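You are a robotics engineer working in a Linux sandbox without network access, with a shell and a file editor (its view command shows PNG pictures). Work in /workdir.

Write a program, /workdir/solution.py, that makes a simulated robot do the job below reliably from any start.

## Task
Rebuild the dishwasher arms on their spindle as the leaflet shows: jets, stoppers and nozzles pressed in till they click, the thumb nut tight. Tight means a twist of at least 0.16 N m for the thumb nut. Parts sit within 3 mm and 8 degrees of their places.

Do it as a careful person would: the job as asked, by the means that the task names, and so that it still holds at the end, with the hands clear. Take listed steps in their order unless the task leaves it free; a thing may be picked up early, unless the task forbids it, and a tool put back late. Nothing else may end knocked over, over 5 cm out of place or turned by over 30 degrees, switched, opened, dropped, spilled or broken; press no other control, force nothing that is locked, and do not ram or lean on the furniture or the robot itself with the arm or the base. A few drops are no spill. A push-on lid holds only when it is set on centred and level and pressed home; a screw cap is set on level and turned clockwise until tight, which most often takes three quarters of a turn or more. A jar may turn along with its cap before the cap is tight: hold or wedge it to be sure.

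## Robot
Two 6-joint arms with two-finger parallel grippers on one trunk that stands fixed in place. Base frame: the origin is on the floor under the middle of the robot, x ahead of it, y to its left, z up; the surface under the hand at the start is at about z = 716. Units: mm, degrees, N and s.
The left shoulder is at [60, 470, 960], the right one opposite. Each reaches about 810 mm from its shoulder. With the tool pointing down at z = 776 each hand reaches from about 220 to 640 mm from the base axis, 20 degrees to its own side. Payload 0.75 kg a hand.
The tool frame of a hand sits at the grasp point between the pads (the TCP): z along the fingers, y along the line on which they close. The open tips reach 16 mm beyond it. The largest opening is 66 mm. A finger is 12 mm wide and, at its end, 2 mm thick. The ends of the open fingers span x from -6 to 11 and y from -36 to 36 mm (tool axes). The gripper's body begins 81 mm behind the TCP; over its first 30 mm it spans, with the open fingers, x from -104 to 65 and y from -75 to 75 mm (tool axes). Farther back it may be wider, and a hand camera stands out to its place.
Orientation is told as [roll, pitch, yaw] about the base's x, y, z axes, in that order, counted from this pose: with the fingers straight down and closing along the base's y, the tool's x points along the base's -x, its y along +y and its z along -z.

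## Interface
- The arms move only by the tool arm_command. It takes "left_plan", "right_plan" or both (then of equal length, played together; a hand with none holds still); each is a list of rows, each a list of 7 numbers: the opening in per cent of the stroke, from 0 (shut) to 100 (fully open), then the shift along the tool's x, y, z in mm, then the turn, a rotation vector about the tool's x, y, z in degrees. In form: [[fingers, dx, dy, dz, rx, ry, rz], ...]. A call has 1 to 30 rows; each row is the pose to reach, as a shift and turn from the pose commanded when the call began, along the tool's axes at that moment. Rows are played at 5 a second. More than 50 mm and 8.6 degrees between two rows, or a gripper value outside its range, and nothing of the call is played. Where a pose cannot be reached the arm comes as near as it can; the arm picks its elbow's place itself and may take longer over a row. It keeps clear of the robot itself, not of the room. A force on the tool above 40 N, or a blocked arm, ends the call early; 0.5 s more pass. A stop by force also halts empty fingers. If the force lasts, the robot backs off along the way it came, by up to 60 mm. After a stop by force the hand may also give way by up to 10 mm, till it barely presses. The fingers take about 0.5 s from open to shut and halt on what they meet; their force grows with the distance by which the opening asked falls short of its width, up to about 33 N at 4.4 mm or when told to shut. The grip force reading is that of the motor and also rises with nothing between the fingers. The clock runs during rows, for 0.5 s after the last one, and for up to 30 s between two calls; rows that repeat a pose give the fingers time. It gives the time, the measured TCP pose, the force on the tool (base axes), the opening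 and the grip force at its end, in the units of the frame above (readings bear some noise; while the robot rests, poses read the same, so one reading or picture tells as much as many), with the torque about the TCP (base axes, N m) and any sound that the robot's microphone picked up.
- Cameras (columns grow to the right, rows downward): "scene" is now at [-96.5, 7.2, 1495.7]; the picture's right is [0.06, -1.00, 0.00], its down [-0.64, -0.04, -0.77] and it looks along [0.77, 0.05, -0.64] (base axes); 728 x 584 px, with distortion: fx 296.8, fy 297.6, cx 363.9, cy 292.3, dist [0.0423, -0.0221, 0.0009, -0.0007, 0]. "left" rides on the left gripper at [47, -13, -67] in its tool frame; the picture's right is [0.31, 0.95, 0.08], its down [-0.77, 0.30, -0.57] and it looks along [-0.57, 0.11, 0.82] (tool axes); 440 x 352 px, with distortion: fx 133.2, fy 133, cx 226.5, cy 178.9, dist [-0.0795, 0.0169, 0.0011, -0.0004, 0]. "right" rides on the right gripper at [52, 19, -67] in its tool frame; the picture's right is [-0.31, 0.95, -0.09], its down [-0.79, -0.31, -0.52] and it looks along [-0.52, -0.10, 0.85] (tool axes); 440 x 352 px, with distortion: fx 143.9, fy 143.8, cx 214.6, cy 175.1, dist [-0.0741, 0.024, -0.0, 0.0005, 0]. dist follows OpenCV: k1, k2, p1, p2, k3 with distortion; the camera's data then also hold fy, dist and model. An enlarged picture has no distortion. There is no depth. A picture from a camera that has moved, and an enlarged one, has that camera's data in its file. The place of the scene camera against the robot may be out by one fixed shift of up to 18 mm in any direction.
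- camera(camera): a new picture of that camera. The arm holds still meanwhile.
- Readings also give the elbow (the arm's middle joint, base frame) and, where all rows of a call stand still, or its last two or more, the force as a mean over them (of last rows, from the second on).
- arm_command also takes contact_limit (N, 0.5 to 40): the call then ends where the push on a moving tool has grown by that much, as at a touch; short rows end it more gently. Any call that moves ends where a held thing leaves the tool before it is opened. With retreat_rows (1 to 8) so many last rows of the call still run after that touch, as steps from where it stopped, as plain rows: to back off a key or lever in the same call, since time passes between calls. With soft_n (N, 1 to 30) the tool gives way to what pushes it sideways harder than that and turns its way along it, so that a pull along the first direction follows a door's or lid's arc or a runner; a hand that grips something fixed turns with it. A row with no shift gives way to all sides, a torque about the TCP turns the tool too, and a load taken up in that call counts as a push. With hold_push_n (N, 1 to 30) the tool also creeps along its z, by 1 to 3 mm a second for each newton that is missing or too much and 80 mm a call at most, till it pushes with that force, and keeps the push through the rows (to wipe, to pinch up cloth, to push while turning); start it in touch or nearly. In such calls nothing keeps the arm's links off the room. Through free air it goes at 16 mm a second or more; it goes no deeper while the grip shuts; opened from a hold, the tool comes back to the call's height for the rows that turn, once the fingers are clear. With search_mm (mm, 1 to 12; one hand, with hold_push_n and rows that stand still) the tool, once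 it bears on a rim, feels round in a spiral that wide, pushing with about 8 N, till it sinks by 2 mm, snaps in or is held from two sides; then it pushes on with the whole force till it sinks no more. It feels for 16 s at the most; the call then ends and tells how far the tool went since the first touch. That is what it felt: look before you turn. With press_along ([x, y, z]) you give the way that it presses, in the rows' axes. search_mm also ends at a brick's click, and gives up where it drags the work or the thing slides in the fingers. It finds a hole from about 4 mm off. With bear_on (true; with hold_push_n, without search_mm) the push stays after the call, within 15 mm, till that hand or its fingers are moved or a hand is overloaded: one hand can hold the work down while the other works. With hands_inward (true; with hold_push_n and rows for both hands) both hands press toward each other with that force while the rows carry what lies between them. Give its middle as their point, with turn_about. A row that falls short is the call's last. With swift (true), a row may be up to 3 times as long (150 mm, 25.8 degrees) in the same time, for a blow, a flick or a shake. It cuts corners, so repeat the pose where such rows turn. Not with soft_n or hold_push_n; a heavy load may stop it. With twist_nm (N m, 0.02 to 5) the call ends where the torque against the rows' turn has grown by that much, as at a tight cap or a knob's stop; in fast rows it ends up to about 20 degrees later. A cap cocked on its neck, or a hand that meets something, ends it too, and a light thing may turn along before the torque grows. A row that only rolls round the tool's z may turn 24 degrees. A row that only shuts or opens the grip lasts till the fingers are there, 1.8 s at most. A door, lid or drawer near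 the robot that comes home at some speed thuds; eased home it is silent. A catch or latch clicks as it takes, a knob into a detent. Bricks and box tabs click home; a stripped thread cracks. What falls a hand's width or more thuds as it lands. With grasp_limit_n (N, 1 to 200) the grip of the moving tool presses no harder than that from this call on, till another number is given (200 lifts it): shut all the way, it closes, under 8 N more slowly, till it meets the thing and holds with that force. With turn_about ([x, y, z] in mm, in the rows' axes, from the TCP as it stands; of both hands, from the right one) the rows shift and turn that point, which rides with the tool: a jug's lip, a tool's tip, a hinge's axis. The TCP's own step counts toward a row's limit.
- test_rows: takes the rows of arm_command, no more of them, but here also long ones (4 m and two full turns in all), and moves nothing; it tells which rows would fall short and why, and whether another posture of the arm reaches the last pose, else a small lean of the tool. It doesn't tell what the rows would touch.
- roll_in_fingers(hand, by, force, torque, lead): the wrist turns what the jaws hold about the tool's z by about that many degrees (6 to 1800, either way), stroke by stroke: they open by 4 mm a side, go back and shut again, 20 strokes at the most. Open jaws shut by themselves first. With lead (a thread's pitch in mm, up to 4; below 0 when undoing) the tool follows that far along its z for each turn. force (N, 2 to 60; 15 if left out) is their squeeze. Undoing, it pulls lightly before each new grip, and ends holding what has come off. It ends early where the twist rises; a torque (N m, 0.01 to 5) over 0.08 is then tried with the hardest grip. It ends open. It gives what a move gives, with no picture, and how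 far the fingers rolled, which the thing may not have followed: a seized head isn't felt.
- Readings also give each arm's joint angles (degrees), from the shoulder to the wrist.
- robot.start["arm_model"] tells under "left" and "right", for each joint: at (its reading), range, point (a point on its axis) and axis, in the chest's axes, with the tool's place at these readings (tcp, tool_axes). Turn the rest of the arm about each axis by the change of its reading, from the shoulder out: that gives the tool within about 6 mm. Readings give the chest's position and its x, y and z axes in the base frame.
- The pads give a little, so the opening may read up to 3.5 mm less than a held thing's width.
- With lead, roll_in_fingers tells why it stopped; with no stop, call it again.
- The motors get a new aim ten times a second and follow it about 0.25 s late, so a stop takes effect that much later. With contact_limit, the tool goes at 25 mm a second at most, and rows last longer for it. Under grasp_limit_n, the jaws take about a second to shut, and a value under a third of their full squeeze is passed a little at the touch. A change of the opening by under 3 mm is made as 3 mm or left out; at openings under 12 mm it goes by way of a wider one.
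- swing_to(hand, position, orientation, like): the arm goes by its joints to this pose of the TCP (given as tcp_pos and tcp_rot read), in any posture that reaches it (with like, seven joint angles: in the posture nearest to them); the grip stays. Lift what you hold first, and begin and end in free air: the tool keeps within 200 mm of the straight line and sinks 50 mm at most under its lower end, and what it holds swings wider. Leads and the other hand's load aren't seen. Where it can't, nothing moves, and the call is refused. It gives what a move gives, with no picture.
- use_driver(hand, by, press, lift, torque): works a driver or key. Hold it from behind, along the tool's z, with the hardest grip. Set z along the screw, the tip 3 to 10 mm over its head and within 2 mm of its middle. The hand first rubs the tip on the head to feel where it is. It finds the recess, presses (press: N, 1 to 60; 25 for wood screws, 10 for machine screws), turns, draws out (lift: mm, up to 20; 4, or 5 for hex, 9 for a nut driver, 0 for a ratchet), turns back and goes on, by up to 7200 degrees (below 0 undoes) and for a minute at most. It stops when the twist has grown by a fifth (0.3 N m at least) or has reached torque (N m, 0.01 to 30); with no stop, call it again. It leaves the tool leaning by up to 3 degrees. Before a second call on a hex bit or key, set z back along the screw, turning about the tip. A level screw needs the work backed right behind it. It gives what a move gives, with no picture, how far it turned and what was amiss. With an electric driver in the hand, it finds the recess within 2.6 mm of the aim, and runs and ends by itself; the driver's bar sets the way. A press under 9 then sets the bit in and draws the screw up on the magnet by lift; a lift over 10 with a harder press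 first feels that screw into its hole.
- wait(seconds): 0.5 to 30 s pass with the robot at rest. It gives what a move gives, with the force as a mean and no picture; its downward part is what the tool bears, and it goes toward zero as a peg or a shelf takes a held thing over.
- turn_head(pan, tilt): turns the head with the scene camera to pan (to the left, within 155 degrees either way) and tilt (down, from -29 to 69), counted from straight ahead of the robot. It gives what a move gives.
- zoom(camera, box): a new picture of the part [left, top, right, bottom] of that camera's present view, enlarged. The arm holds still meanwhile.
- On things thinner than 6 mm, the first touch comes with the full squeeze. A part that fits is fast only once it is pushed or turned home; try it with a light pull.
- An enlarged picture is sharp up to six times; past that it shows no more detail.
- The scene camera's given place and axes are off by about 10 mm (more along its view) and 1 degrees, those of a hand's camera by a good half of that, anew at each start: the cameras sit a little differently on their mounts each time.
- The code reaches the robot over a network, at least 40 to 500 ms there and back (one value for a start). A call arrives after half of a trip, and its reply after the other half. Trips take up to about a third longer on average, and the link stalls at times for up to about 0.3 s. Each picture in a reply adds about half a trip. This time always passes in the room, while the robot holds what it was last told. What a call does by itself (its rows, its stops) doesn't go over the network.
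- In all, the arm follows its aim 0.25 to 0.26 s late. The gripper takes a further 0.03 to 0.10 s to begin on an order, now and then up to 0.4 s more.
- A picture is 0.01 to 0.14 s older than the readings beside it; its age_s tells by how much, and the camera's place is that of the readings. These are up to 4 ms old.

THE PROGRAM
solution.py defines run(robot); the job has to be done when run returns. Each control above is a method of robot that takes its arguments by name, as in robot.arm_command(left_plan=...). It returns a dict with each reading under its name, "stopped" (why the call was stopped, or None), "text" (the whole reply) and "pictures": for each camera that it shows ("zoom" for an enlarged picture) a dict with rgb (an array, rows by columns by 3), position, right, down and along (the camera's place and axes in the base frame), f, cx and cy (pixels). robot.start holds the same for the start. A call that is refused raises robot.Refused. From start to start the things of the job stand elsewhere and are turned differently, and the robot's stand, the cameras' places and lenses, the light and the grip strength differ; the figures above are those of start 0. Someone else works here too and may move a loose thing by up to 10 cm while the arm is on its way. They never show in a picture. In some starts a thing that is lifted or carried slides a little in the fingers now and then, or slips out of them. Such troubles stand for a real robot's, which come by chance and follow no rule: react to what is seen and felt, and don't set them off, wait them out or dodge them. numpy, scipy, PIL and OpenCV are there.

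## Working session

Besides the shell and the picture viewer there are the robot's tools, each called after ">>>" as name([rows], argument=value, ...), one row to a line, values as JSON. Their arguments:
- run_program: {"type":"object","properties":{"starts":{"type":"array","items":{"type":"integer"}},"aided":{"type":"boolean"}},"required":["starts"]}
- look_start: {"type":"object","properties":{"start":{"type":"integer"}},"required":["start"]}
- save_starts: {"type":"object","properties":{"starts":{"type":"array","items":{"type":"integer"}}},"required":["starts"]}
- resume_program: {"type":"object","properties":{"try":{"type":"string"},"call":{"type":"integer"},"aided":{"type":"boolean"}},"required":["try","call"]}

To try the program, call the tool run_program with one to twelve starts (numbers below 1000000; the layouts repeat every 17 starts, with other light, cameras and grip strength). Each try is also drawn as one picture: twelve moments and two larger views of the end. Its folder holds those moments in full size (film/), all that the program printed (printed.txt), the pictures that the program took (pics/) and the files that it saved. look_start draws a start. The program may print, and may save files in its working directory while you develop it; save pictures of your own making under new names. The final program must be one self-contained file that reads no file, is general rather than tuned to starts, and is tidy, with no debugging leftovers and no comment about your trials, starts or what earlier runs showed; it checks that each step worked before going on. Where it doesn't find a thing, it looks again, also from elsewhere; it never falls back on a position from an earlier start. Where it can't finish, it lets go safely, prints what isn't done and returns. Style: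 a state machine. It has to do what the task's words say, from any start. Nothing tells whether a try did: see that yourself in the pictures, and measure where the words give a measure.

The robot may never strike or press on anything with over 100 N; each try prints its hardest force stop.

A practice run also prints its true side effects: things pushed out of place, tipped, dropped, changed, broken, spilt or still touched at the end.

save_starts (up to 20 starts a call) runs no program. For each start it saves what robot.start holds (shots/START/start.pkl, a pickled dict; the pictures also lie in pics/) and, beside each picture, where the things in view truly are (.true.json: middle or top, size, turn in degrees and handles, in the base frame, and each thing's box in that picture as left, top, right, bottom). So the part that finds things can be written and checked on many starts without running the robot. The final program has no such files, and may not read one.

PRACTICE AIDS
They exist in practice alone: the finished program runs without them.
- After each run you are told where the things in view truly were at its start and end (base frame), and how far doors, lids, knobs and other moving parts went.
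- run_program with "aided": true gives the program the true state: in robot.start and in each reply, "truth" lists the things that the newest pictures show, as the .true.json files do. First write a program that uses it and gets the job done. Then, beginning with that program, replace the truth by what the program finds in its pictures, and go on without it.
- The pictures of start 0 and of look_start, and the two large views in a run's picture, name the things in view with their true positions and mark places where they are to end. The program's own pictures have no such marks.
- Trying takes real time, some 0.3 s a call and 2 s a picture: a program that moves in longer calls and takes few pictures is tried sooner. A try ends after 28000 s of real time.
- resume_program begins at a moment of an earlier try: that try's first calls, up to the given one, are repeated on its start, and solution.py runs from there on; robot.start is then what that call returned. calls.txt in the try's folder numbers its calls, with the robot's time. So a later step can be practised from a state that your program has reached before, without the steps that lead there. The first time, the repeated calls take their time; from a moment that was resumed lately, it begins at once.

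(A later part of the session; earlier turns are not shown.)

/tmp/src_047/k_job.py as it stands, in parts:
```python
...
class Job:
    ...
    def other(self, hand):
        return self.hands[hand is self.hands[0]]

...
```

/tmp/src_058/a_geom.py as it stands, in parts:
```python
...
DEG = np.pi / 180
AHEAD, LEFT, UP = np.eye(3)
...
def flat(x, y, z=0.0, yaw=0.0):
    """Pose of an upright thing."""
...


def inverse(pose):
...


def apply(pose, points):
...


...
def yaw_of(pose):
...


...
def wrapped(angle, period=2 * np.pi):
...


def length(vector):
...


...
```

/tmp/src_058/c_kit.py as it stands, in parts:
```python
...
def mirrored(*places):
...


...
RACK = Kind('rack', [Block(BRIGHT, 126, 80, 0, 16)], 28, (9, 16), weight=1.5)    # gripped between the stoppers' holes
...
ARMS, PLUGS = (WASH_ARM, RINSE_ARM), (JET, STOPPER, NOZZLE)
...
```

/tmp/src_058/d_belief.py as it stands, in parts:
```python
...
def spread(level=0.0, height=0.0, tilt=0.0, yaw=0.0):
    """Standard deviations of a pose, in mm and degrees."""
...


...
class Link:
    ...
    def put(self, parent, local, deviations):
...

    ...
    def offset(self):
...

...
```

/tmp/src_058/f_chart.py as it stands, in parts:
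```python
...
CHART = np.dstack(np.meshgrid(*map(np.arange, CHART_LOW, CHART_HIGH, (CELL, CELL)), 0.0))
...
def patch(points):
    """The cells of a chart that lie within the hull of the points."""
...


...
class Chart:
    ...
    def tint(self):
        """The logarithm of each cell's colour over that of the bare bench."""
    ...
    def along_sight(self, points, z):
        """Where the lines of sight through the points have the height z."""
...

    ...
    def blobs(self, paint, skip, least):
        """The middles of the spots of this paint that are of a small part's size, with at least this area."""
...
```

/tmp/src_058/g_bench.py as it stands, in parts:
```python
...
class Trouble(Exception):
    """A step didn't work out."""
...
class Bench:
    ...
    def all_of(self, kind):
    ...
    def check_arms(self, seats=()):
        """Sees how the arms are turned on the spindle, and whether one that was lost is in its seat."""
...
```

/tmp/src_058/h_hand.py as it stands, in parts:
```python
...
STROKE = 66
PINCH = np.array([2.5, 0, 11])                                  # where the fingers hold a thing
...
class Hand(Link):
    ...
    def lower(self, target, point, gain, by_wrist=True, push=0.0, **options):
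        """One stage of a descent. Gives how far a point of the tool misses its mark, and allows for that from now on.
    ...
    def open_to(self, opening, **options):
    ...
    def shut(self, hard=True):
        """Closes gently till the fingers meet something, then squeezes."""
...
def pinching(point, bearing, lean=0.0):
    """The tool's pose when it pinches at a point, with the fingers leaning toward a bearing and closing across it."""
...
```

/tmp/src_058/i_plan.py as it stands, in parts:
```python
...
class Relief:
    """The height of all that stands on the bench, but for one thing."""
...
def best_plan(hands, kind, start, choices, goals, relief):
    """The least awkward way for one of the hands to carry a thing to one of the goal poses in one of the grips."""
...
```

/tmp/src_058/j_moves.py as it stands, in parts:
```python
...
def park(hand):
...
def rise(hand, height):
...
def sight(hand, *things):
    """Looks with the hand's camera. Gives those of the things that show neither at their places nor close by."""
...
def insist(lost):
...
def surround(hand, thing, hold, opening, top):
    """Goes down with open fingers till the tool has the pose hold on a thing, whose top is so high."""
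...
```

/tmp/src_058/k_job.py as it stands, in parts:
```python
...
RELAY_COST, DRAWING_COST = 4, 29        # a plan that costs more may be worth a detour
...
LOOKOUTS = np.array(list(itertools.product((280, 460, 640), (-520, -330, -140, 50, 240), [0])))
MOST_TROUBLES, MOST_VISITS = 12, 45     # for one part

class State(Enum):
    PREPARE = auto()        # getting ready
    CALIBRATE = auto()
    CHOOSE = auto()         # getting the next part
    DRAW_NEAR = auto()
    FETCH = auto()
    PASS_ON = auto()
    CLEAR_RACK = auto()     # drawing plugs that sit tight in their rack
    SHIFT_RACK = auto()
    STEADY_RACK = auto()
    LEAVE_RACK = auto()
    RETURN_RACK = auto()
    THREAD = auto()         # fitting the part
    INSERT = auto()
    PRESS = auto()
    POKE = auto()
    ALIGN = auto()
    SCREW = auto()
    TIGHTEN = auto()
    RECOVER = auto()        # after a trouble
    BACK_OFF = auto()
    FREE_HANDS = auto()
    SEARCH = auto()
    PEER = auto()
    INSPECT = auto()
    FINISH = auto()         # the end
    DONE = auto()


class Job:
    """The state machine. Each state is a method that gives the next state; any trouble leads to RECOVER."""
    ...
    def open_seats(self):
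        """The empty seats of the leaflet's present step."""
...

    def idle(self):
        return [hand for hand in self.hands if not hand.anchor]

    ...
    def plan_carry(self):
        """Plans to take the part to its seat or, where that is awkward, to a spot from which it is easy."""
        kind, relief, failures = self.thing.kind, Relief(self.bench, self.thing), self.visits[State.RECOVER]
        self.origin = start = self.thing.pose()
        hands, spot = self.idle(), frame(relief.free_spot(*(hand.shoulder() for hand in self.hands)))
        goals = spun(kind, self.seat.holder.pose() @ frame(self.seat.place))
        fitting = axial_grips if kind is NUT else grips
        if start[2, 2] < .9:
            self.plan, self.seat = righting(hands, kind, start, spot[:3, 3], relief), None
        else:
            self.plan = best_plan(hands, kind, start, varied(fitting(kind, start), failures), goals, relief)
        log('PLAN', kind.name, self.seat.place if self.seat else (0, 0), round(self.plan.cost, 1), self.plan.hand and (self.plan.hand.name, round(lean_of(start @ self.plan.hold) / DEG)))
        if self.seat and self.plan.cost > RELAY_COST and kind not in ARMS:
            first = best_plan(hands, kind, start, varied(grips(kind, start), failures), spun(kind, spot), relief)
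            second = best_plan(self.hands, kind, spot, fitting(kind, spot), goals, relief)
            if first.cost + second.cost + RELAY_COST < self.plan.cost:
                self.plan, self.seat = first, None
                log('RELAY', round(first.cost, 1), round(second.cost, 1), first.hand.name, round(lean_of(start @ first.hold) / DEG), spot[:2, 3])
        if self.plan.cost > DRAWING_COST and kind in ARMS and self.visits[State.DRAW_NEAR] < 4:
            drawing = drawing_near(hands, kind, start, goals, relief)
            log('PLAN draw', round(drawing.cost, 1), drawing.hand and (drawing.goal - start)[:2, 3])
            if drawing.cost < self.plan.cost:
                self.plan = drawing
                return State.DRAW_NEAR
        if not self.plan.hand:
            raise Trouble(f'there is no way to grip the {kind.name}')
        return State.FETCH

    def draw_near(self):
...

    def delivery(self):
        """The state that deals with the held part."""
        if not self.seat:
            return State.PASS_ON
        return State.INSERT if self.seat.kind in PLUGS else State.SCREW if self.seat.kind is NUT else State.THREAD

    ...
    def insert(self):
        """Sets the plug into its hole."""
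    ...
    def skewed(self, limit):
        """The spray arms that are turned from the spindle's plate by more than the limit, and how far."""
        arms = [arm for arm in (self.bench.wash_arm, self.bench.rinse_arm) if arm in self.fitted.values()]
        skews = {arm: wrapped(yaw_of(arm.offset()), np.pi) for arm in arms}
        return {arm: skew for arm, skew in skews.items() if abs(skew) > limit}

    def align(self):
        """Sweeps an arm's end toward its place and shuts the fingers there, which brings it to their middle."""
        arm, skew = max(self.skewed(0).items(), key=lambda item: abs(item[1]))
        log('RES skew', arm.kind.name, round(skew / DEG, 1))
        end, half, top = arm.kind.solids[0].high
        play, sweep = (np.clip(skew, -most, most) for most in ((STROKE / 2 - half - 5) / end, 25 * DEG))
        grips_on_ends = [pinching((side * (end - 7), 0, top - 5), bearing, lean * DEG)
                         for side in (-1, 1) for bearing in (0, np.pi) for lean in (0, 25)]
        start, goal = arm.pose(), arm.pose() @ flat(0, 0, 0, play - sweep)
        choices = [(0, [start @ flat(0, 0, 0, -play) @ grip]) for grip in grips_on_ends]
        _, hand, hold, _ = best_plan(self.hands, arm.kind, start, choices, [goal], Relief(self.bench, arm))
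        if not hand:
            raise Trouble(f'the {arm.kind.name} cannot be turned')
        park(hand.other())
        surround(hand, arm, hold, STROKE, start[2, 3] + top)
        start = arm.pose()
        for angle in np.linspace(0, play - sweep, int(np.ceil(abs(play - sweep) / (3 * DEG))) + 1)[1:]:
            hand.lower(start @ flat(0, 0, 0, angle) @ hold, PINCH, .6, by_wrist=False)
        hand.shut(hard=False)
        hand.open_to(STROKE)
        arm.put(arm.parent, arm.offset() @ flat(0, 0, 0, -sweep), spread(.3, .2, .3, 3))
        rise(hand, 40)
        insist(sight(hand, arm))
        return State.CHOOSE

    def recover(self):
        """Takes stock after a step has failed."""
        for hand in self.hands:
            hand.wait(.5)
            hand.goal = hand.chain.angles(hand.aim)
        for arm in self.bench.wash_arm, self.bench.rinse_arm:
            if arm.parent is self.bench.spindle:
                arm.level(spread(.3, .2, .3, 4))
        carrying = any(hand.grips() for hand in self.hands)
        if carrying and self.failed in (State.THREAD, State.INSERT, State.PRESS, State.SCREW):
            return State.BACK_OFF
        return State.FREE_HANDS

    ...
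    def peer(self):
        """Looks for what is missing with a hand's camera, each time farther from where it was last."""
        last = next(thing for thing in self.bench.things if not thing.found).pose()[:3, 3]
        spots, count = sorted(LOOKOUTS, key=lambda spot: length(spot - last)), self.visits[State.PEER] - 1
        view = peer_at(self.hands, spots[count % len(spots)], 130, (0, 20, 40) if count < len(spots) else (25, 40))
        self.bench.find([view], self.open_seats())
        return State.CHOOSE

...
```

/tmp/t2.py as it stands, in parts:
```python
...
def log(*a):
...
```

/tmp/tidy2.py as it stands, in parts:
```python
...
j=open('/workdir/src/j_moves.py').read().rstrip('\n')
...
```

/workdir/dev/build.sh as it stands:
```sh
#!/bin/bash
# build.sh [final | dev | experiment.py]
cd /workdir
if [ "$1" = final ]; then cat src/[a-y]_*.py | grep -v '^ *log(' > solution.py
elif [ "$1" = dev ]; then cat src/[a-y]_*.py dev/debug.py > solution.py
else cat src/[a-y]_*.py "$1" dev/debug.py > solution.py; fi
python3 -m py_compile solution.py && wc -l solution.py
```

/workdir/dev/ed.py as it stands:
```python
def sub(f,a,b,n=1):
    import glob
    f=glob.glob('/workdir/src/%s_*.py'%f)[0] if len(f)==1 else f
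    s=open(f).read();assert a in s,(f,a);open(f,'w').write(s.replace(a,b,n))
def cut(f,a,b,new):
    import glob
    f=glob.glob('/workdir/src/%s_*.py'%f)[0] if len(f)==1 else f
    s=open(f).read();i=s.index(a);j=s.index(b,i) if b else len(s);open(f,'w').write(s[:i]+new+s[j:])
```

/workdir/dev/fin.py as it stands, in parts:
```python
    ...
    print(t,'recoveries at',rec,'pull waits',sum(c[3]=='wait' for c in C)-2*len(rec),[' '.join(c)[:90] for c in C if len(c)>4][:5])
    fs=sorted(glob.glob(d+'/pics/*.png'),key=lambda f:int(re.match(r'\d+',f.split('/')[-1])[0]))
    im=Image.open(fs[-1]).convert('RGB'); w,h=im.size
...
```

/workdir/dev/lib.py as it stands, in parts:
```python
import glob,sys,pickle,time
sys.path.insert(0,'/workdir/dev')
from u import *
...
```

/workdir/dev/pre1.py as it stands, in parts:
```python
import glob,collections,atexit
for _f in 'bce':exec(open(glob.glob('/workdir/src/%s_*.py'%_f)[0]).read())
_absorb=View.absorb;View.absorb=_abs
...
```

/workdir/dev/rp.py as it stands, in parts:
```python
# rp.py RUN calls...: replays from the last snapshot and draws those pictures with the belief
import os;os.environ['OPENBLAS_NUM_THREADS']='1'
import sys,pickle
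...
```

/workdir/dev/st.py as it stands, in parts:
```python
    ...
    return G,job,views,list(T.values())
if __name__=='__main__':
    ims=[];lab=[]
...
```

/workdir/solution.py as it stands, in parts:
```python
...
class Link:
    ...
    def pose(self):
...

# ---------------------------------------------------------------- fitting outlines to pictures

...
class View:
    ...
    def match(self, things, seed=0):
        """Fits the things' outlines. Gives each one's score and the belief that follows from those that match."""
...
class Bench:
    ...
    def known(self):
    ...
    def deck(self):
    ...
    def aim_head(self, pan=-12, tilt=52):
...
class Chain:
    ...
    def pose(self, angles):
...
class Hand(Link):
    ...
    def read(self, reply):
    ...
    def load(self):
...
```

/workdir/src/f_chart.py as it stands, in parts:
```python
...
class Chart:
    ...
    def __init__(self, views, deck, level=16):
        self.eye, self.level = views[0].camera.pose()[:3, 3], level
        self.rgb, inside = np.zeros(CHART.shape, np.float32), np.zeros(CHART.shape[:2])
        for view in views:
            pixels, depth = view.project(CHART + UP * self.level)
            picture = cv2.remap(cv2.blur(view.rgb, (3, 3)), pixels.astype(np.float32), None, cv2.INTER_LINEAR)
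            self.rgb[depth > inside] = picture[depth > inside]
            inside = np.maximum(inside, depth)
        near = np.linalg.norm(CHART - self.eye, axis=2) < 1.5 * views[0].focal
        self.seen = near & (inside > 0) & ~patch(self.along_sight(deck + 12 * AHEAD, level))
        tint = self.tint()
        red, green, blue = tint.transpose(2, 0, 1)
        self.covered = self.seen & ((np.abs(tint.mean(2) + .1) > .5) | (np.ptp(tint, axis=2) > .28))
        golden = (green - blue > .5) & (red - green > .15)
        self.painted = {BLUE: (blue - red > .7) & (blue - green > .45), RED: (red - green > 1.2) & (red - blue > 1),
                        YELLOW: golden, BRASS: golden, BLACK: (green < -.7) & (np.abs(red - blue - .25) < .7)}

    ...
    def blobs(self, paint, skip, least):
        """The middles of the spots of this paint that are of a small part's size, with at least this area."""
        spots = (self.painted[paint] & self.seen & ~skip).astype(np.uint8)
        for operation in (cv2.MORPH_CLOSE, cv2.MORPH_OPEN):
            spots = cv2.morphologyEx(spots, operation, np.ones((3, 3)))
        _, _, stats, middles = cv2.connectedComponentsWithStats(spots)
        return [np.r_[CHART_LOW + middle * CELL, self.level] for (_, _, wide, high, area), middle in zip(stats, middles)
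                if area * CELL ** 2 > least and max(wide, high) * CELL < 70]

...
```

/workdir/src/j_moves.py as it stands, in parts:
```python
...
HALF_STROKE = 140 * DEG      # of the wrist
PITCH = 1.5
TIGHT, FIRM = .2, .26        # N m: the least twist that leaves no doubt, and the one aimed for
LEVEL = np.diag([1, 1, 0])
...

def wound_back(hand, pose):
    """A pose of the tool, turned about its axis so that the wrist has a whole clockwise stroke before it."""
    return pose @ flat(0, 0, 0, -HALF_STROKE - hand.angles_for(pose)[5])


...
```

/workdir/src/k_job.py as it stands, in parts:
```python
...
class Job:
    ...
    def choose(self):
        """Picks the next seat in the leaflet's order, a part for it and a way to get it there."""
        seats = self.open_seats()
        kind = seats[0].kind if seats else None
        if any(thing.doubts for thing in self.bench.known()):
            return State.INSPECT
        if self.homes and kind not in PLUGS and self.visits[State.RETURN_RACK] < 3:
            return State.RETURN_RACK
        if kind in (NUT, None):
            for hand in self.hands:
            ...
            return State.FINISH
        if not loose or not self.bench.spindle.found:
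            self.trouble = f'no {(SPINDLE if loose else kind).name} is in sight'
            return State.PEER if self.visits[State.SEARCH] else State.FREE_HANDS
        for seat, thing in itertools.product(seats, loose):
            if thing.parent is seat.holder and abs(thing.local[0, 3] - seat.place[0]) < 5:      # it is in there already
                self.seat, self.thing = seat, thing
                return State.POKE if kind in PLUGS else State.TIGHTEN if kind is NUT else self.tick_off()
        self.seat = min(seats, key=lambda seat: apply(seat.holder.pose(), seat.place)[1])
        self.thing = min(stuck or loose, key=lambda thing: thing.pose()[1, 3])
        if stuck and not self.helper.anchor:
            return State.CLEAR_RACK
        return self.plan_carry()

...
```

View /workdir/pics/m.png

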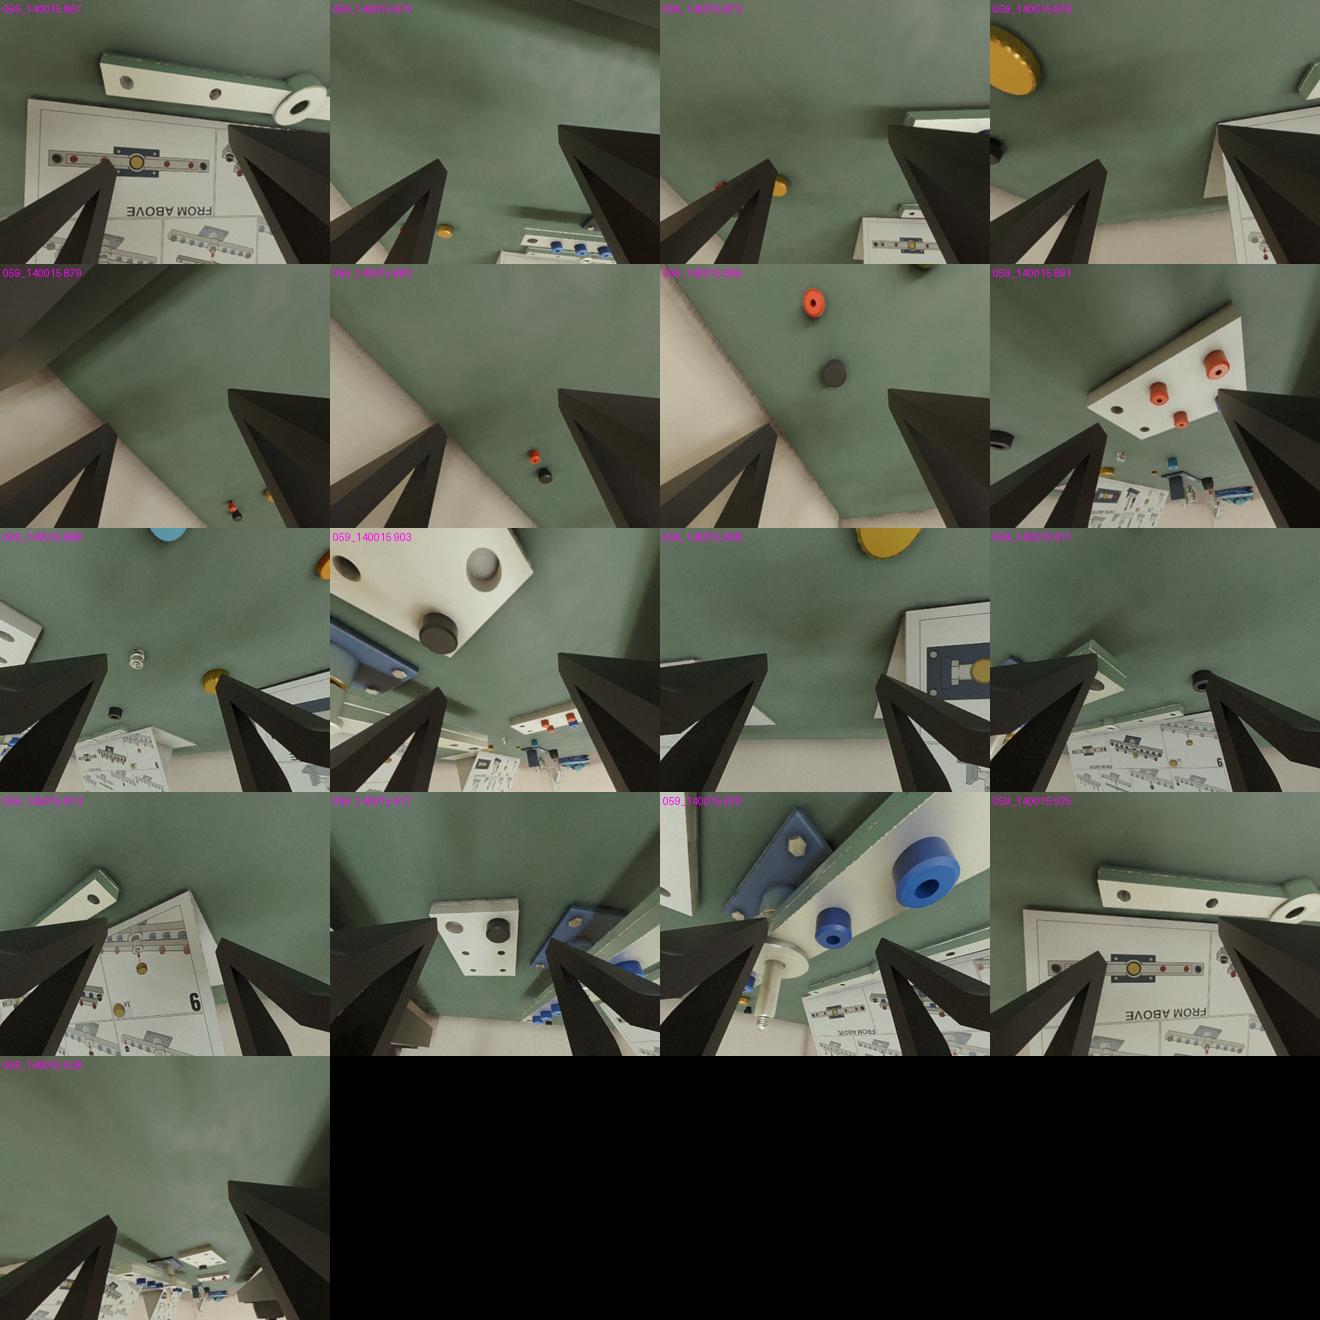

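```bash
cd /workdir; cat > dev/sv.py <<'EOF'
# sv.py RUNDIR...: replays the first survey from a run's pictures with the present source
import os;os.environ['OPENBLAS_NUM_THREADS']='1'
import sys,glob,json,re
import numpy as np
from PIL import Image
from multiprocessing import Pool
SRC=os.environ.get('SRC','/workdir/src')
src=''.join(open(f).read() for f in sorted(glob.glob(SRC+'/[a-y]_*.py')))
def survey(d):
    L=[];G={'log':lambda *a:L.append(' '.join(map(str,a)))};exec(compile(src,'solution.py','exec'),G)
    fs=iter(sorted(glob.glob(d+'/pics/*.png'),key=lambda f:int(re.match(r'\d+',f.split('/')[-1])[0]))[3:])
    def pic(name):
        f=next(fs);p=json.load(open(f[:-3]+'json'));p['rgb']=np.array(Image.open(f).convert('RGB'));p.setdefault('f',p.get('fx'));return {'pictures':{name:p}}
    class R:
        def turn_head(s,**k):pass
        def camera(s,**k):return pic('scene')
        def zoom(s,**k):return pic('zoom')
    b=G['Bench'](R());b.aim_head();V=[];vo=b.view_of
    b.view_of=lambda p:(V.append(vo(p)),V[-1])[1]
    b.survey();return G,b,V,L
def one(d):
    try:G,b,V,L=survey(d)
    except Exception as e:return d.split('/')[-1]+' ERR '+repr(e)
    ch=G['Chart'](V[:6],b.deck());C=G['CHART']
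    edge=[int(C[G['cells'](np.array([200.,y]))[0]][ch.seen[G['cells'](np.array([200.,y]))[0]]][:,0].min()) for y in(-300,0,200)]
    near=min(t.pose()[0,3] for t in b.small if t.found)
    return '%s missing %s doubts %s edge %s nearest %d'%(d.split('/')[-1],[t.kind.name for t in b.things if not t.found],[(t.kind.name,t.pose()[:2,3].round().tolist()) for t in b.known() if t.doubts],edge,near)
if __name__=='__main__':
    with Pool(os.cpu_count()) as p:
        for r in p.imap(one,sys.argv[1:]):print(r)
EOF
nproc; time python3 dev/sv.py runs/059_* runs/056_*
```

```text
2
059_start140015 missing ['jet'] doubts [('nozzle', [844.0, -352.0])] edge [252, 252, 254] nearest 277
059_start23801 missing [] doubts [] edge [254, 254, 256] nearest 315
059_start250006 missing [] doubts [] edge [268, 270, 270] nearest 384
059_start333307 missing [] doubts [] edge [248, 254, 260] nearest 273
059_start480103 missing [] doubts [] edge [234, 230, 226] nearest 421
059_start5100 missing [] doubts [] edge [238, 234, 230] nearest 338
059_start512217 missing [] doubts [] edge [268, 268, 268] nearest 323
059_start640007 missing [] doubts [] edge [246, 250, 254] nearest 305
059_start77709 missing [] doubts [] edge [266, 270, 274] nearest 321
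059_start777776 missing [] doubts [] edge [270, 266, 264] nearest 316
059_start850010 missing [] doubts [] edge [216, 224, 228] nearest 327
059_start999985 missing [] doubts [] edge [220, 228, 232] nearest 268
056_start100 missing [] doubts [] edge [266, 266, 268] nearest 360
056_start101 missing [] doubts [] edge [264, 262, 260] nearest 314
056_start102 missing [] doubts [] edge [248, 258, 264] nearest 341
056_start103 missing [] doubts [] edge [244, 242, 242] nearest 321
056_start104 missing [] doubts [] edge [268, 270, 272] nearest 322
056_start105 missing [] doubts [] edge [246, 242, 240] nearest 246
056_start106 missing [] doubts [] edge [264, 266, 266] nearest 361
056_start107 missing [] doubts [] edge [216, 228, 234] nearest 260
056_start108 missing [] doubts [] edge [258, 262, 266] nearest 384
056_start109 missing [] doubts [] edge [258, 260, 262] nearest 335solution.py:912: RuntimeWarning: invalid value encountered in divide
  
solution.py:913: RuntimeWarning: invalid value encountered in divide
  if sum(thing.kind is NUT for thing in self.things) > 1:
solution.py:912: RuntimeWarning: invalid value encountered in divide
  
solution.py:913: RuntimeWarning: invalid value encountered in divide
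  if sum(thing.kind is NUT for thing in self.things) > 1:

real	2m8.698s
user	4m9.191s
sys	0m4.707s
```

View /workdir/runs/059_start512217/film.png

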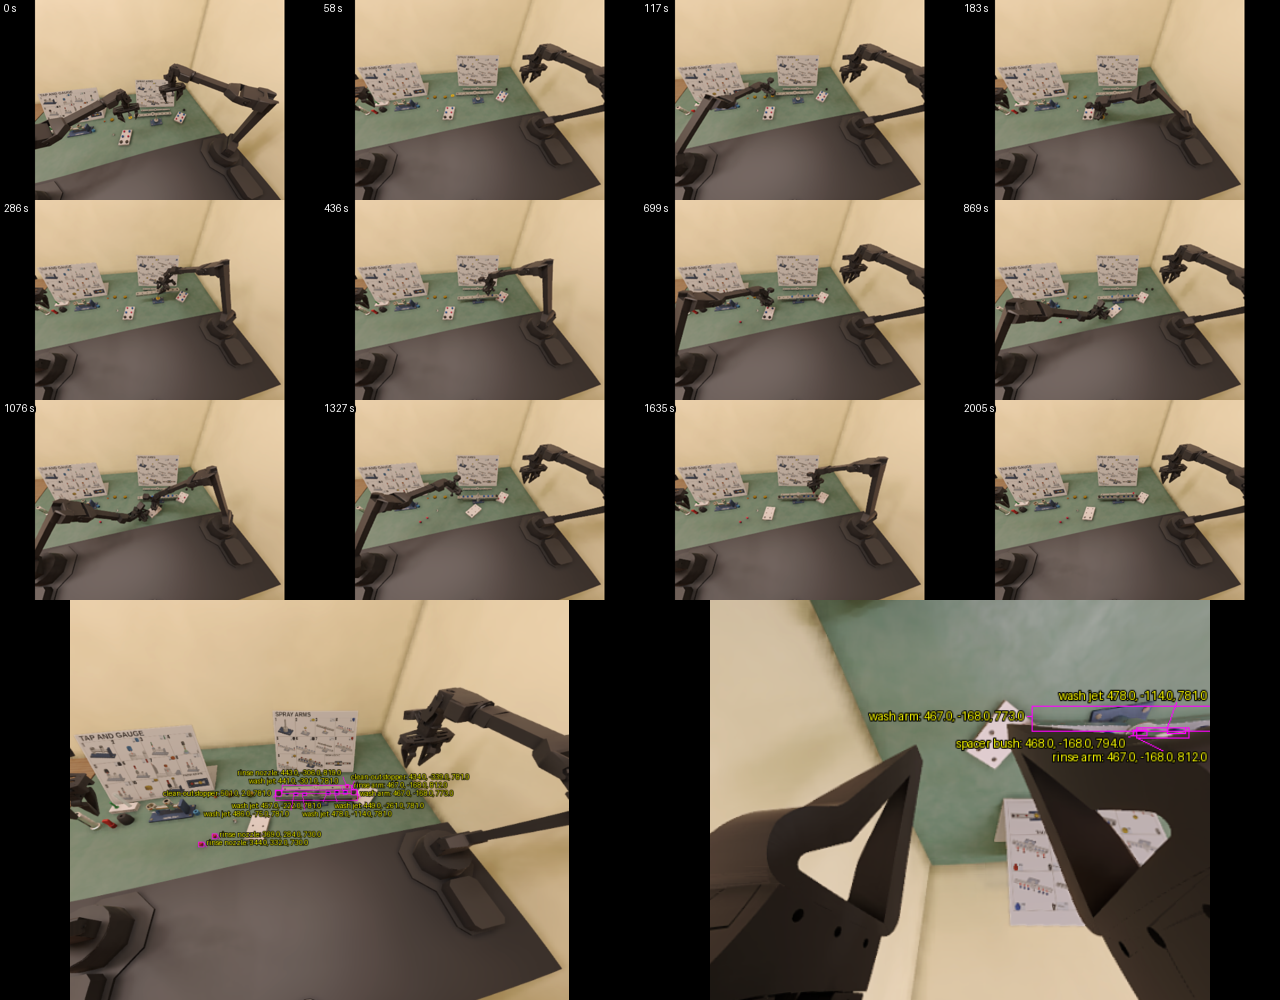

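```bash
cd /workdir/dev; cat > /tmp/e1.py <<'EOF'
from ed import *
sub('f', """        near = np.linalg.norm(CHART - self.eye, axis=2) < 1.5 * views[0].focal
        self.seen = near & (inside > 0) & ~patch(self.along_sight(deck + 12 * AHEAD, level))
""", """        self.shown = (inside > 0) & (np.linalg.norm(CHART - self.eye, axis=2) < 1.5 * views[0].focal)
        self.seen = self.shown & ~patch(self.along_sight(deck + 12 * AHEAD, level))     # surely not hidden by the robot
""")
sub('f', "self.painted[paint] & self.seen & ~skip", "self.painted[paint] & self.shown & ~skip")
EOF
PYTHONPATH=. python3 /tmp/e1.py
cat > /tmp/t_blue.py <<'EOF'
import sys;sys.path.insert(0,'/workdir/dev')
from sv import *
import warnings;warnings.simplefilter('ignore')
def two(d):
    try:G,b,V,L=survey(d)
    except Exception as e:return d+' ERR '+repr(e)
    ch=G['Chart'](V[:6],b.deck());t=ch.tint();J=[];O=[]
    none=np.zeros(t.shape[:2],bool)
    for bl in ch.blobs(G['BLUE'],none,70):
        m=(np.linalg.norm(G['CHART'][...,:2]-bl[:2],axis=2)<10)&ch.painted[G['BLUE']]
        if not m.any():continue
        r,g,bb=np.median(t[m],0)
        jet=min(np.linalg.norm(j.pose()[:2,3]-ch.along_sight(bl,22)[:2]) for j in b.all_of(G['JET']))<14
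        (J if jet else O).append((round(float(bb-r),2),round(float(bb-g),2),round(float((bb-g)/(bb-r)),2))+(() if jet else (int(bl[0]),int(bl[1]))))
    J=np.array(J);dk=[[int(v) for v in bl[:2]] for bl in ch.blobs(G['BLACK'],ch.seen,70)]
    return '%s miss %s doubts %d jets %s..%s others %s deck %s'%(d.split('start')[-1],[x.kind.name for x in b.things if not x.found],sum(bool(x.doubts) for x in b.known()),J.min(0),J.max(0),[o for o in O if o[3]<620],dk)
with Pool(2) as p:
    for r in p.imap(two,sys.argv[1:]):print(r)
EOF
cd /workdir; python3 /tmp/t_blue.py runs/059_* runs/056_*
```

```text
140015 miss [] doubts 0 jets [1.28 0.94 0.68]..[1.68 1.18 0.73] others [(0.77, 0.69, 0.89, 403, -145), (1.64, 0.67, 0.41, 349, 338)] deck [[230, 116]]
23801 miss [] doubts 0 jets [1.55 1.04 0.62]..[1.93 1.26 0.7 ] others [(1.72, 0.75, 0.44, 367, 389)] deck []
250006 miss [] doubts 0 jets [1.51 1.1  0.7 ]..[1.62 1.19 0.74] others [(0.75, 0.61, 0.81, 508, -167), (1.75, 0.83, 0.47, 488, 387), (0.83, 0.76, 0.91, 540, 449)] deck []
333307 miss [] doubts 0 jets [1.52 1.07 0.67]..[1.83 1.23 0.71] others [(0.71, 0.75, 1.06, 452, -200), (0.74, 0.77, 1.04, 465, -127), (1.78, 0.74, 0.42, 517, 344), (0.81, 0.83, 1.03, 531, 434)] deck []
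480103 miss [] doubts 0 jets [1.56 1.15 0.72]..[1.79 1.3  0.8 ] others [(1.65, 0.7, 0.42, 512, 274), (0.74, 0.71, 0.96, 594, 443)] deck []
5100 miss [] doubts 0 jets [1.9  1.12 0.59]..[2.05 1.25 0.62] others [(1.77, 0.95, 0.54, 381, 311)] deck []
512217 miss [] doubts 0 jets [1.71 1.12 0.58]..[2.07 1.29 0.66] others [(1.4, 0.75, 0.53, 511, 398), (0.72, 0.62, 0.87, 573, 453)] deck []
640007 miss [] doubts 0 jets [1.44 1.1  0.74]..[1.67 1.29 0.81] others [(2.17, 0.82, 0.38, 466, 322), (0.91, 0.81, 0.89, 439, 445), (0.78, 0.74, 0.94, 462, 448)] deck []
77709 miss [] doubts 0 jets [1.81 1.52 0.78]..[2.08 1.61 0.84] others [(2.25, 0.82, 0.36, 499, 278)] deck [[206, 197]]
777776 miss [] doubts 0 jets [1.35 1.01 0.7 ]..[1.68 1.24 0.78] others [(1.69, 0.8, 0.47, 442, 339), (0.82, 0.63, 0.77, 505, 399)] deck []
850010 miss [] doubts 0 jets [1.65 1.31 0.76]..[1.8  1.42 0.84] others [(1.73, 0.82, 0.47, 535, 352), (0.76, 0.61, 0.8, 516, 452)] deck []
999985 miss [] doubts 0 jets [1.71 1.18 0.65]..[2.04 1.36 0.71] others [(1.99, 0.99, 0.5, 503, 297), (0.75, 0.76, 1.02, 568, 444)] deck []
100 miss [] doubts 0 jets [1.68 1.19 0.7 ]..[1.82 1.28 0.73] others [(2.0, 1.02, 0.51, 486, 343), (0.86, 0.92, 1.06, 535, 393), (0.75, 0.67, 0.89, 605, 413), (0.72, 0.81, 1.14, 549, 444)] deck []
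101 miss [] doubts 0 jets [1.81 1.44 0.77]..[1.95 1.58 0.82] others [(0.75, 0.81, 1.08, 456, -149), (2.05, 1.15, 0.56, 419, 338)] deck []
102 miss [] doubts 0 jets [1.64 1.26 0.75]..[1.9  1.44 0.81] others [(1.95, 0.85, 0.44, 425, 338)] deck []
103 miss [] doubts 0 jets [1.58 0.98 0.59]..[1.97 1.16 0.67] others [(0.73, 0.64, 0.88, 479, -152), (1.95, 0.66, 0.34, 372, 354)] deck []
104 miss [] doubts 0 jets [1.62 1.36 0.84]..[1.75 1.5  0.88] others [(0.72, 0.77, 1.08, 452, -230), (0.74, 0.79, 1.06, 411, -227), (0.74, 0.78, 1.06, 417, -148), (1.67, 0.99, 0.59, 493, 261), (0.8, 0.72, 0.9, 535, 401)] deck []
105 miss [] doubts 0 jets [1.24 0.89 0.66]..[1.73 1.18 0.72] others [(0.85, 0.68, 0.8, 381, -91), (1.56, 0.65, 0.42, 358, 358)] deck [[233, 132]]
106 miss [] doubts 0 jets [1.37 1.12 0.82]..[1.43 1.19 0.84] others [(0.74, 0.81, 1.09, 451, -153), (0.74, 0.8, 1.08, 493, -151), (0.72, 0.8, 1.12, 471, -89), (1.7, 0.94, 0.55, 458, 402), (0.8, 0.89, 1.12, 481, 442), (0.81, 0.86, 1.05, 503, 437), (0.74, 0.82, 1.1, 495, 454)] deck []
107 miss [] doubts 0 jets [1.64 0.9  0.5 ]..[1.98 1.05 0.55] others [(2.27, 0.86, 0.38, 508, 345)] deck []
108 miss [] doubts 0 jets [1.54 1.03 0.66]..[1.76 1.18 0.71] others [(2.09, 0.97, 0.47, 498, 283), (0.73, 0.68, 0.93, 503, 455)] deck []
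109 miss [] doubts 0 jets [1.52 0.91 0.56]..[1.82 1.07 0.62] others [(0.71, 0.57, 0.8, 427, -198), (0.82, 0.6, 0.73, 445, -153)] deck [[220, 213]]
```

```bash
cd /workdir/dev; cat > /tmp/e2.py <<'EOF'
from ed import *
sub('k', """    DRAW_NEAR = auto()
""", """    DRAW_NEAR = auto()
    UNCOVER = auto()
""")
sub('k', """        if not self.plan.hand:
            raise Trouble(f'there is no way to grip the {kind.name}')
        return State.FETCH
""", """        return State.FETCH if self.plan.hand else State.UNCOVER
""")
sub('k', """    def delivery(self):
""", """    def uncover(self):
        \"\"\"Turns the nearest of the fitted spray arms away from a part that no hand gets at.\"\"\"
        spots = {arm: apply(inverse(arm.pose()), self.thing.pose()[:3, 3])[:2] for arm in self.fitted_arms()}
        gaps = {arm: length(np.maximum(np.abs(spot) - arm.kind.solids[0].high[:2], 0)) for arm, spot in spots.items()}
        log('RES uncover', {arm.kind.name: (spots[arm].round(), round(gaps[arm])) for arm in gaps})
        if min(gaps.values(), default=np.inf) > ELBOW_ROOM or self.visits[State.UNCOVER] % 5 == 0:
            raise Trouble(f'there is no way to grip the {self.thing.kind.name}')
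        arm = min(gaps, key=gaps.get)
        sweep(self.idle(), arm, np.copysign(WIDEST_SWEEP, -spots[arm].prod()))
        return self.plan_carry()

    def delivery(self):
""")
sub('k', """MOST_TROUBLES, MOST_VISITS""", """ELBOW_ROOM = 90                         # a spray arm that is farther from a part is not in a hand's way
MOST_TROUBLES, MOST_VISITS""")
sub('k', """    def idle(self):
""", """    def fitted_arms(self):
        return [thing for thing in self.fitted.values() if thing.kind in ARMS]

    def idle(self):
""")
sub('k', """        arms = [arm for arm in (self.bench.wash_arm, self.bench.rinse_arm) if arm in self.fitted.values()]
        skews = {arm: wrapped(yaw_of(arm.offset()), np.pi) for arm in arms}
""", """        skews = {arm: wrapped(yaw_of(arm.offset()), np.pi) for arm in self.fitted_arms()}
""")
cut('k', "    def align(self):", "    def recover(self):", '''    def align(self):
        """Turns the spray arm that is most out of line toward its place."""
        arm, skew = max(self.skewed(0).items(), key=lambda item: abs(item[1]))
        log('RES skew', arm.kind.name, round(skew / DEG, 1))
        sweep(self.hands, arm, np.clip(-skew, -WIDEST_SWEEP, WIDEST_SWEEP))
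        return State.CHOOSE

''')
sub('j', """def wound_back(hand, pose):
""", '''def sweep(hands, arm, angle):
    """Turns a fitted spray arm: open fingers push its end round and then shut, which brings it to their middle."""
    end, half, top = arm.kind.solids[0].high
    play = np.clip(angle, *mirrored((STROKE / 2 - half - 5) / end))
    grips_on_ends = [pinching((side * (end - 7), 0, top - 5), bearing, lean * DEG)
                     for side in (-1, 1) for bearing in (0, np.pi) for lean in (0, 25)]
    start, goal = arm.pose(), arm.pose() @ flat(0, 0, 0, angle - play)
    choices = [(0, [start @ flat(0, 0, 0, play) @ grip]) for grip in grips_on_ends]
    _, hand, hold, _ = best_plan(hands, arm.kind, start, choices, [goal], Relief(hands[0].bench, arm))
    if not hand:
        raise Trouble(f'the {arm.kind.name} cannot be turned')
    park(hand.other())
    surround(hand, arm, hold, STROKE, start[2, 3] + top)
    start = arm.pose()
    for turned in np.linspace(0, angle - play, int(np.ceil(abs(angle - play) / (3 * DEG))) + 1)[1:]:
        hand.lower(start @ flat(0, 0, 0, turned) @ hold, PINCH, .6, by_wrist=False)
    hand.shut(hard=False)
    hand.open_to(STROKE)
    arm.put(arm.parent, arm.offset() @ flat(0, 0, 0, angle), spread(.3, .2, .3, 3))
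    rise(hand, 40)
    insist(sight(hand, arm))


def wound_back(hand, pose):
''')
sub('j', """PITCH = 1.5
""", """WIDEST_SWEEP = 25 * DEG      # of a spray arm, in one go
PITCH = 1.5
""")
sub('k', """        spots, count = sorted(LOOKOUTS, key=lambda spot: length(spot - last)), self.visits[State.PEER] - 1
""", """        racks, count = [rack.pose()[:3, 3] for rack in self.bench.all_of(RACK)], self.visits[State.PEER] - 1
        spots = sorted([*racks, *LOOKOUTS], key=lambda spot: length(spot - last))
""")
EOF
PYTHONPATH=. python3 /tmp/e2.py; cd /workdir; grep -n "def plan_carry" -A 32 src/k_job.py | head -50; dev/build.sh dev; cat dev/lint.py; cat dev/ov; cat dev/x90.py; ls runs | grep -E "^05[0-8]" | tr '\n' ' '
```

```text
149:    def plan_carry(self):
150-        """Plans to take the part to its seat or, where that is awkward, to a spot from which it is easy."""
151-        kind, relief, failures = self.thing.kind, Relief(self.bench, self.thing), self.visits[State.RECOVER]
152-        self.origin = start = self.thing.pose()
153-        hands, spot = self.idle(), frame(relief.free_spot(*(hand.shoulder() for hand in self.hands)))
154-        goals = spun(kind, self.seat.holder.pose() @ frame(self.seat.place))
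155-        fitting = axial_grips if kind is NUT else grips
156-        if start[2, 2] < .9:
157-            self.plan, self.seat = righting(hands, kind, start, spot[:3, 3], relief), None
158-        else:
159-            self.plan = best_plan(hands, kind, start, varied(fitting(kind, start), failures), goals, relief)
160-        log('PLAN', kind.name, self.seat.place if self.seat else (0, 0), round(self.plan.cost, 1), self.plan.hand and (self.plan.hand.name, round(lean_of(start @ self.plan.hold) / DEG)))
161-        if self.seat and self.plan.cost > RELAY_COST and kind not in ARMS:
162-            first = best_plan(hands, kind, start, varied(grips(kind, start), failures), spun(kind, spot), relief)
163-            second = best_plan(self.hands, kind, spot, fitting(kind, spot), goals, relief)
164-            if first.cost + second.cost + RELAY_COST < self.plan.cost:
165-                self.plan, self.seat = first, None
166-                log('RELAY', round(first.cost, 1), round(second.cost, 1), first.hand.name, round(lean_of(start @ first.hold) / DEG), spot[:2, 3])
167-        if self.plan.cost > DRAWING_COST and kind in ARMS and self.visits[State.DRAW_NEAR] < 4:
168-            drawing = drawing_near(hands, kind, start, goals, relief)
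169-            log('PLAN draw', round(drawing.cost, 1), drawing.hand and (drawing.goal - start)[:2, 3])
170-            if drawing.cost < self.plan.cost:
171-                self.plan = drawing
172-                return State.DRAW_NEAR
173-        return State.FETCH if self.plan.hand else State.UNCOVER
174-
175-    def draw_near(self):
176-        """Slides a spray arm that lies far out to where its hub is within reach."""
177-        shove(self.plan.hand, self.thing, self.plan.hold, steps_along(self.thing.pose(), self.plan.goal))
178-        return State.CHOOSE
179-
180-    def uncover(self):
181-        """Turns the nearest of the fitted spray arms away from a part that no hand gets at."""
2428 solution.py
import ast,re,collections,builtins
src=open('/workdir/solution.py').read();t=ast.parse(src)
words=collections.Counter(re.findall(r'[A-Za-z_]\w*',re.sub(r'""".*?"""|#[^\n]*','',src,flags=re.S)))
for n in ast.walk(t):
    if isinstance(n,(ast.FunctionDef,ast.ClassDef)) and words[n.name]<2 and not n.name.startswith('__') and n.name.upper() not in words:print('unused def',n.name)
    if isinstance(n,ast.FunctionDef):
        st={x.id for x in ast.walk(n) if isinstance(x,ast.Name) and isinstance(x.ctx,ast.Store)}|{a.arg for a in n.args.args}
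        ld={x.id for x in ast.walk(n) if isinstance(x,ast.Name) and isinstance(x.ctx,ast.Load)}
        u=st-ld-{'_','self'}
        if u:print('unused in',n.name,u)
for n in t.body:
    if isinstance(n,(ast.Assign,ast.Import,ast.ImportFrom)):
        for x in ast.walk(n):
            k=x.id if isinstance(x,ast.Name) and isinstance(x.ctx,ast.Store) else (x.asname or x.name) if isinstance(x,ast.alias) else None
            if k and words[k]<2:print('unused global',k)
sa={x.attr for x in ast.walk(t) if isinstance(x,ast.Attribute) and isinstance(x.ctx,ast.Store)}-{x.attr for x in ast.walk(t) if isinstance(x,ast.Attribute) and isinstance(x.ctx,ast.Load)}
print('unread attrs',sa)
alls={x.id for x in ast.walk(t) if isinstance(x,ast.Name) and isinstance(x.ctx,ast.Store)}|{x.name for x in ast.walk(t) if isinstance(x,(ast.FunctionDef,ast.ClassDef,ast.ExceptHandler))}|{x.arg for x in ast.walk(t) if isinstance(x,ast.arg)}|{(x.asname or x.name) for x in ast.walk(t) if isinstance(x,ast.alias)}|set(dir(builtins))
print('undefined',{x.id for x in ast.walk(t) if isinstance(x,ast.Name)}-alls)
for i,l in enumerate(src.split('\n'),1):
    if len(l)>120:print(i,len(l),l.strip())
#!/bin/bash
# ov RUN...: one-paragraph overview
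for d in "$@"; do echo -n "$d: "; grep "${P:-TROUBLE\|Error\|pressed\|drawn\|twirl\|skew\|rack back\|REFUSED}" /workdir/runs/$d/log.txt | sed 's/  */ /g;s/\. / /g;s/\[ /[/g;s/\.0 / /g;s/RES //;s/\(\.[0-9][0-9]\)[0-9]*/\1/g;s/(the readings are.*//;s/; the commanded.*//;s/, / /g;s/pressed \([0-9]*\) \[[^]]*\]/P\1/;s/ snap//;s/TROUBLE the/T/;s/ is not where it should be/ lost/;s/arm stopped in row.*hand): the//;s/ on the tool passed its limit at 40 N//;s/^\[\([0-9]*\)\]/\1/' | cut -c1-${W:-70} | tr '\n' '|' | cut -c1-${L:-1100}; echo; done

_init = Job.__init__
def _short(self, robot):
    _init(self, robot)
    self.seats = [s for s in self.seats if s.kind in (WASHER, WASH_ARM, BUSH, RINSE_ARM)]
Job.__init__ = _short
Job.skewed = lambda self, limit: {}
050_start1 051_start10 051_start11 051_start12 051_start14 051_start15 051_start2 051_start3 051_start4 051_start6 051_start7 051_start8 051_start9 052_start10 052_start11 052_start13 052_start14 052_start15 052_start2 052_start4 052_start6 052_start8 052_start9 053_start17 053_start20 053_start22 053_start23 053_start24 053_start26 053_start30 053_start31 053_start33 053_start35 054_start17 054_start22 054_start24 054_start33 054_start34 054_start35 054_start36 054_start38 054_start42 054_start50 055_start37 055_start40 055_start43 055_start44 055_start45 055_start46 055_start47 055_start48 055_start49 055_start52 056_start100 056_start101 056_start102 056_start103 056_start104 056_start105 056_start106 056_start107 056_start108 056_start109 057_start107 057_start108 057_start22 057_start24 057_start31 057_start35 057_start36 057_start48 058_start110 058_start111 058_start112 058_start113 058_start114 058_start115 058_start116 058_start124 058_start125 
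```

```bash
cd /workdir/dev; cat > /tmp/e3.py <<'EOF'
from ed import *
sub('k', """        self.seat = min(seats, key=lambda seat: apply(seat.holder.pose(), seat.place)[1])
        self.thing = min(stuck""", """        self.thing = min(stuck""")
sub('k', """        self.origin = start = self.thing.pose()
""", """        self.seat = min(self.open_seats(), key=lambda seat: apply(seat.holder.pose(), seat.place)[1])
        self.origin = start = self.thing.pose()
""")
sub('k', "second.cost + RELAY_COST < self.plan.cost", "second.cost + RELAY_COST <= self.plan.cost")
sub('k', "Picks the next seat in the leaflet's order, a part for it and a way to get it there.", "Picks the next part in the leaflet's order, or what has to be done before it.")
sub('k', "Plans to take the part to its seat or,", "Plans to take the part to an empty seat or,")
sub('j', """    rise(hand, 40)
    insist(sight(hand, arm))
""", """    rise(hand, 40)
    insist(sight(hand, arm))
    park(hand)
    hand.bench.check_arms()     # the other arm may have turned along
""")
EOF
PYTHONPATH=. python3 /tmp/e3.py; cd /workdir
cat > dev/x91.py <<'EOF'

_plan = Job.plan_carry
def _forced(self):
    state = _plan(self)
    spots = {arm: apply(inverse(arm.pose()), self.thing.pose()[:3, 3])[:2] for arm in self.fitted_arms()}
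    near = min([length(np.maximum(np.abs(spot) - arm.kind.solids[0].high[:2], 0)) for arm, spot in spots.items()], default=999)
    log('RES near', self.thing.kind.name, round(near), round(self.plan.cost, 1))
    if near < 45 and not self.visits[State.UNCOVER] and not self.helper.anchor:
        return State.UNCOVER
    return state
Job.plan_carry = _forced
EOF
dev/build.sh dev/x91.py
```

```text
2441 solution.py
```

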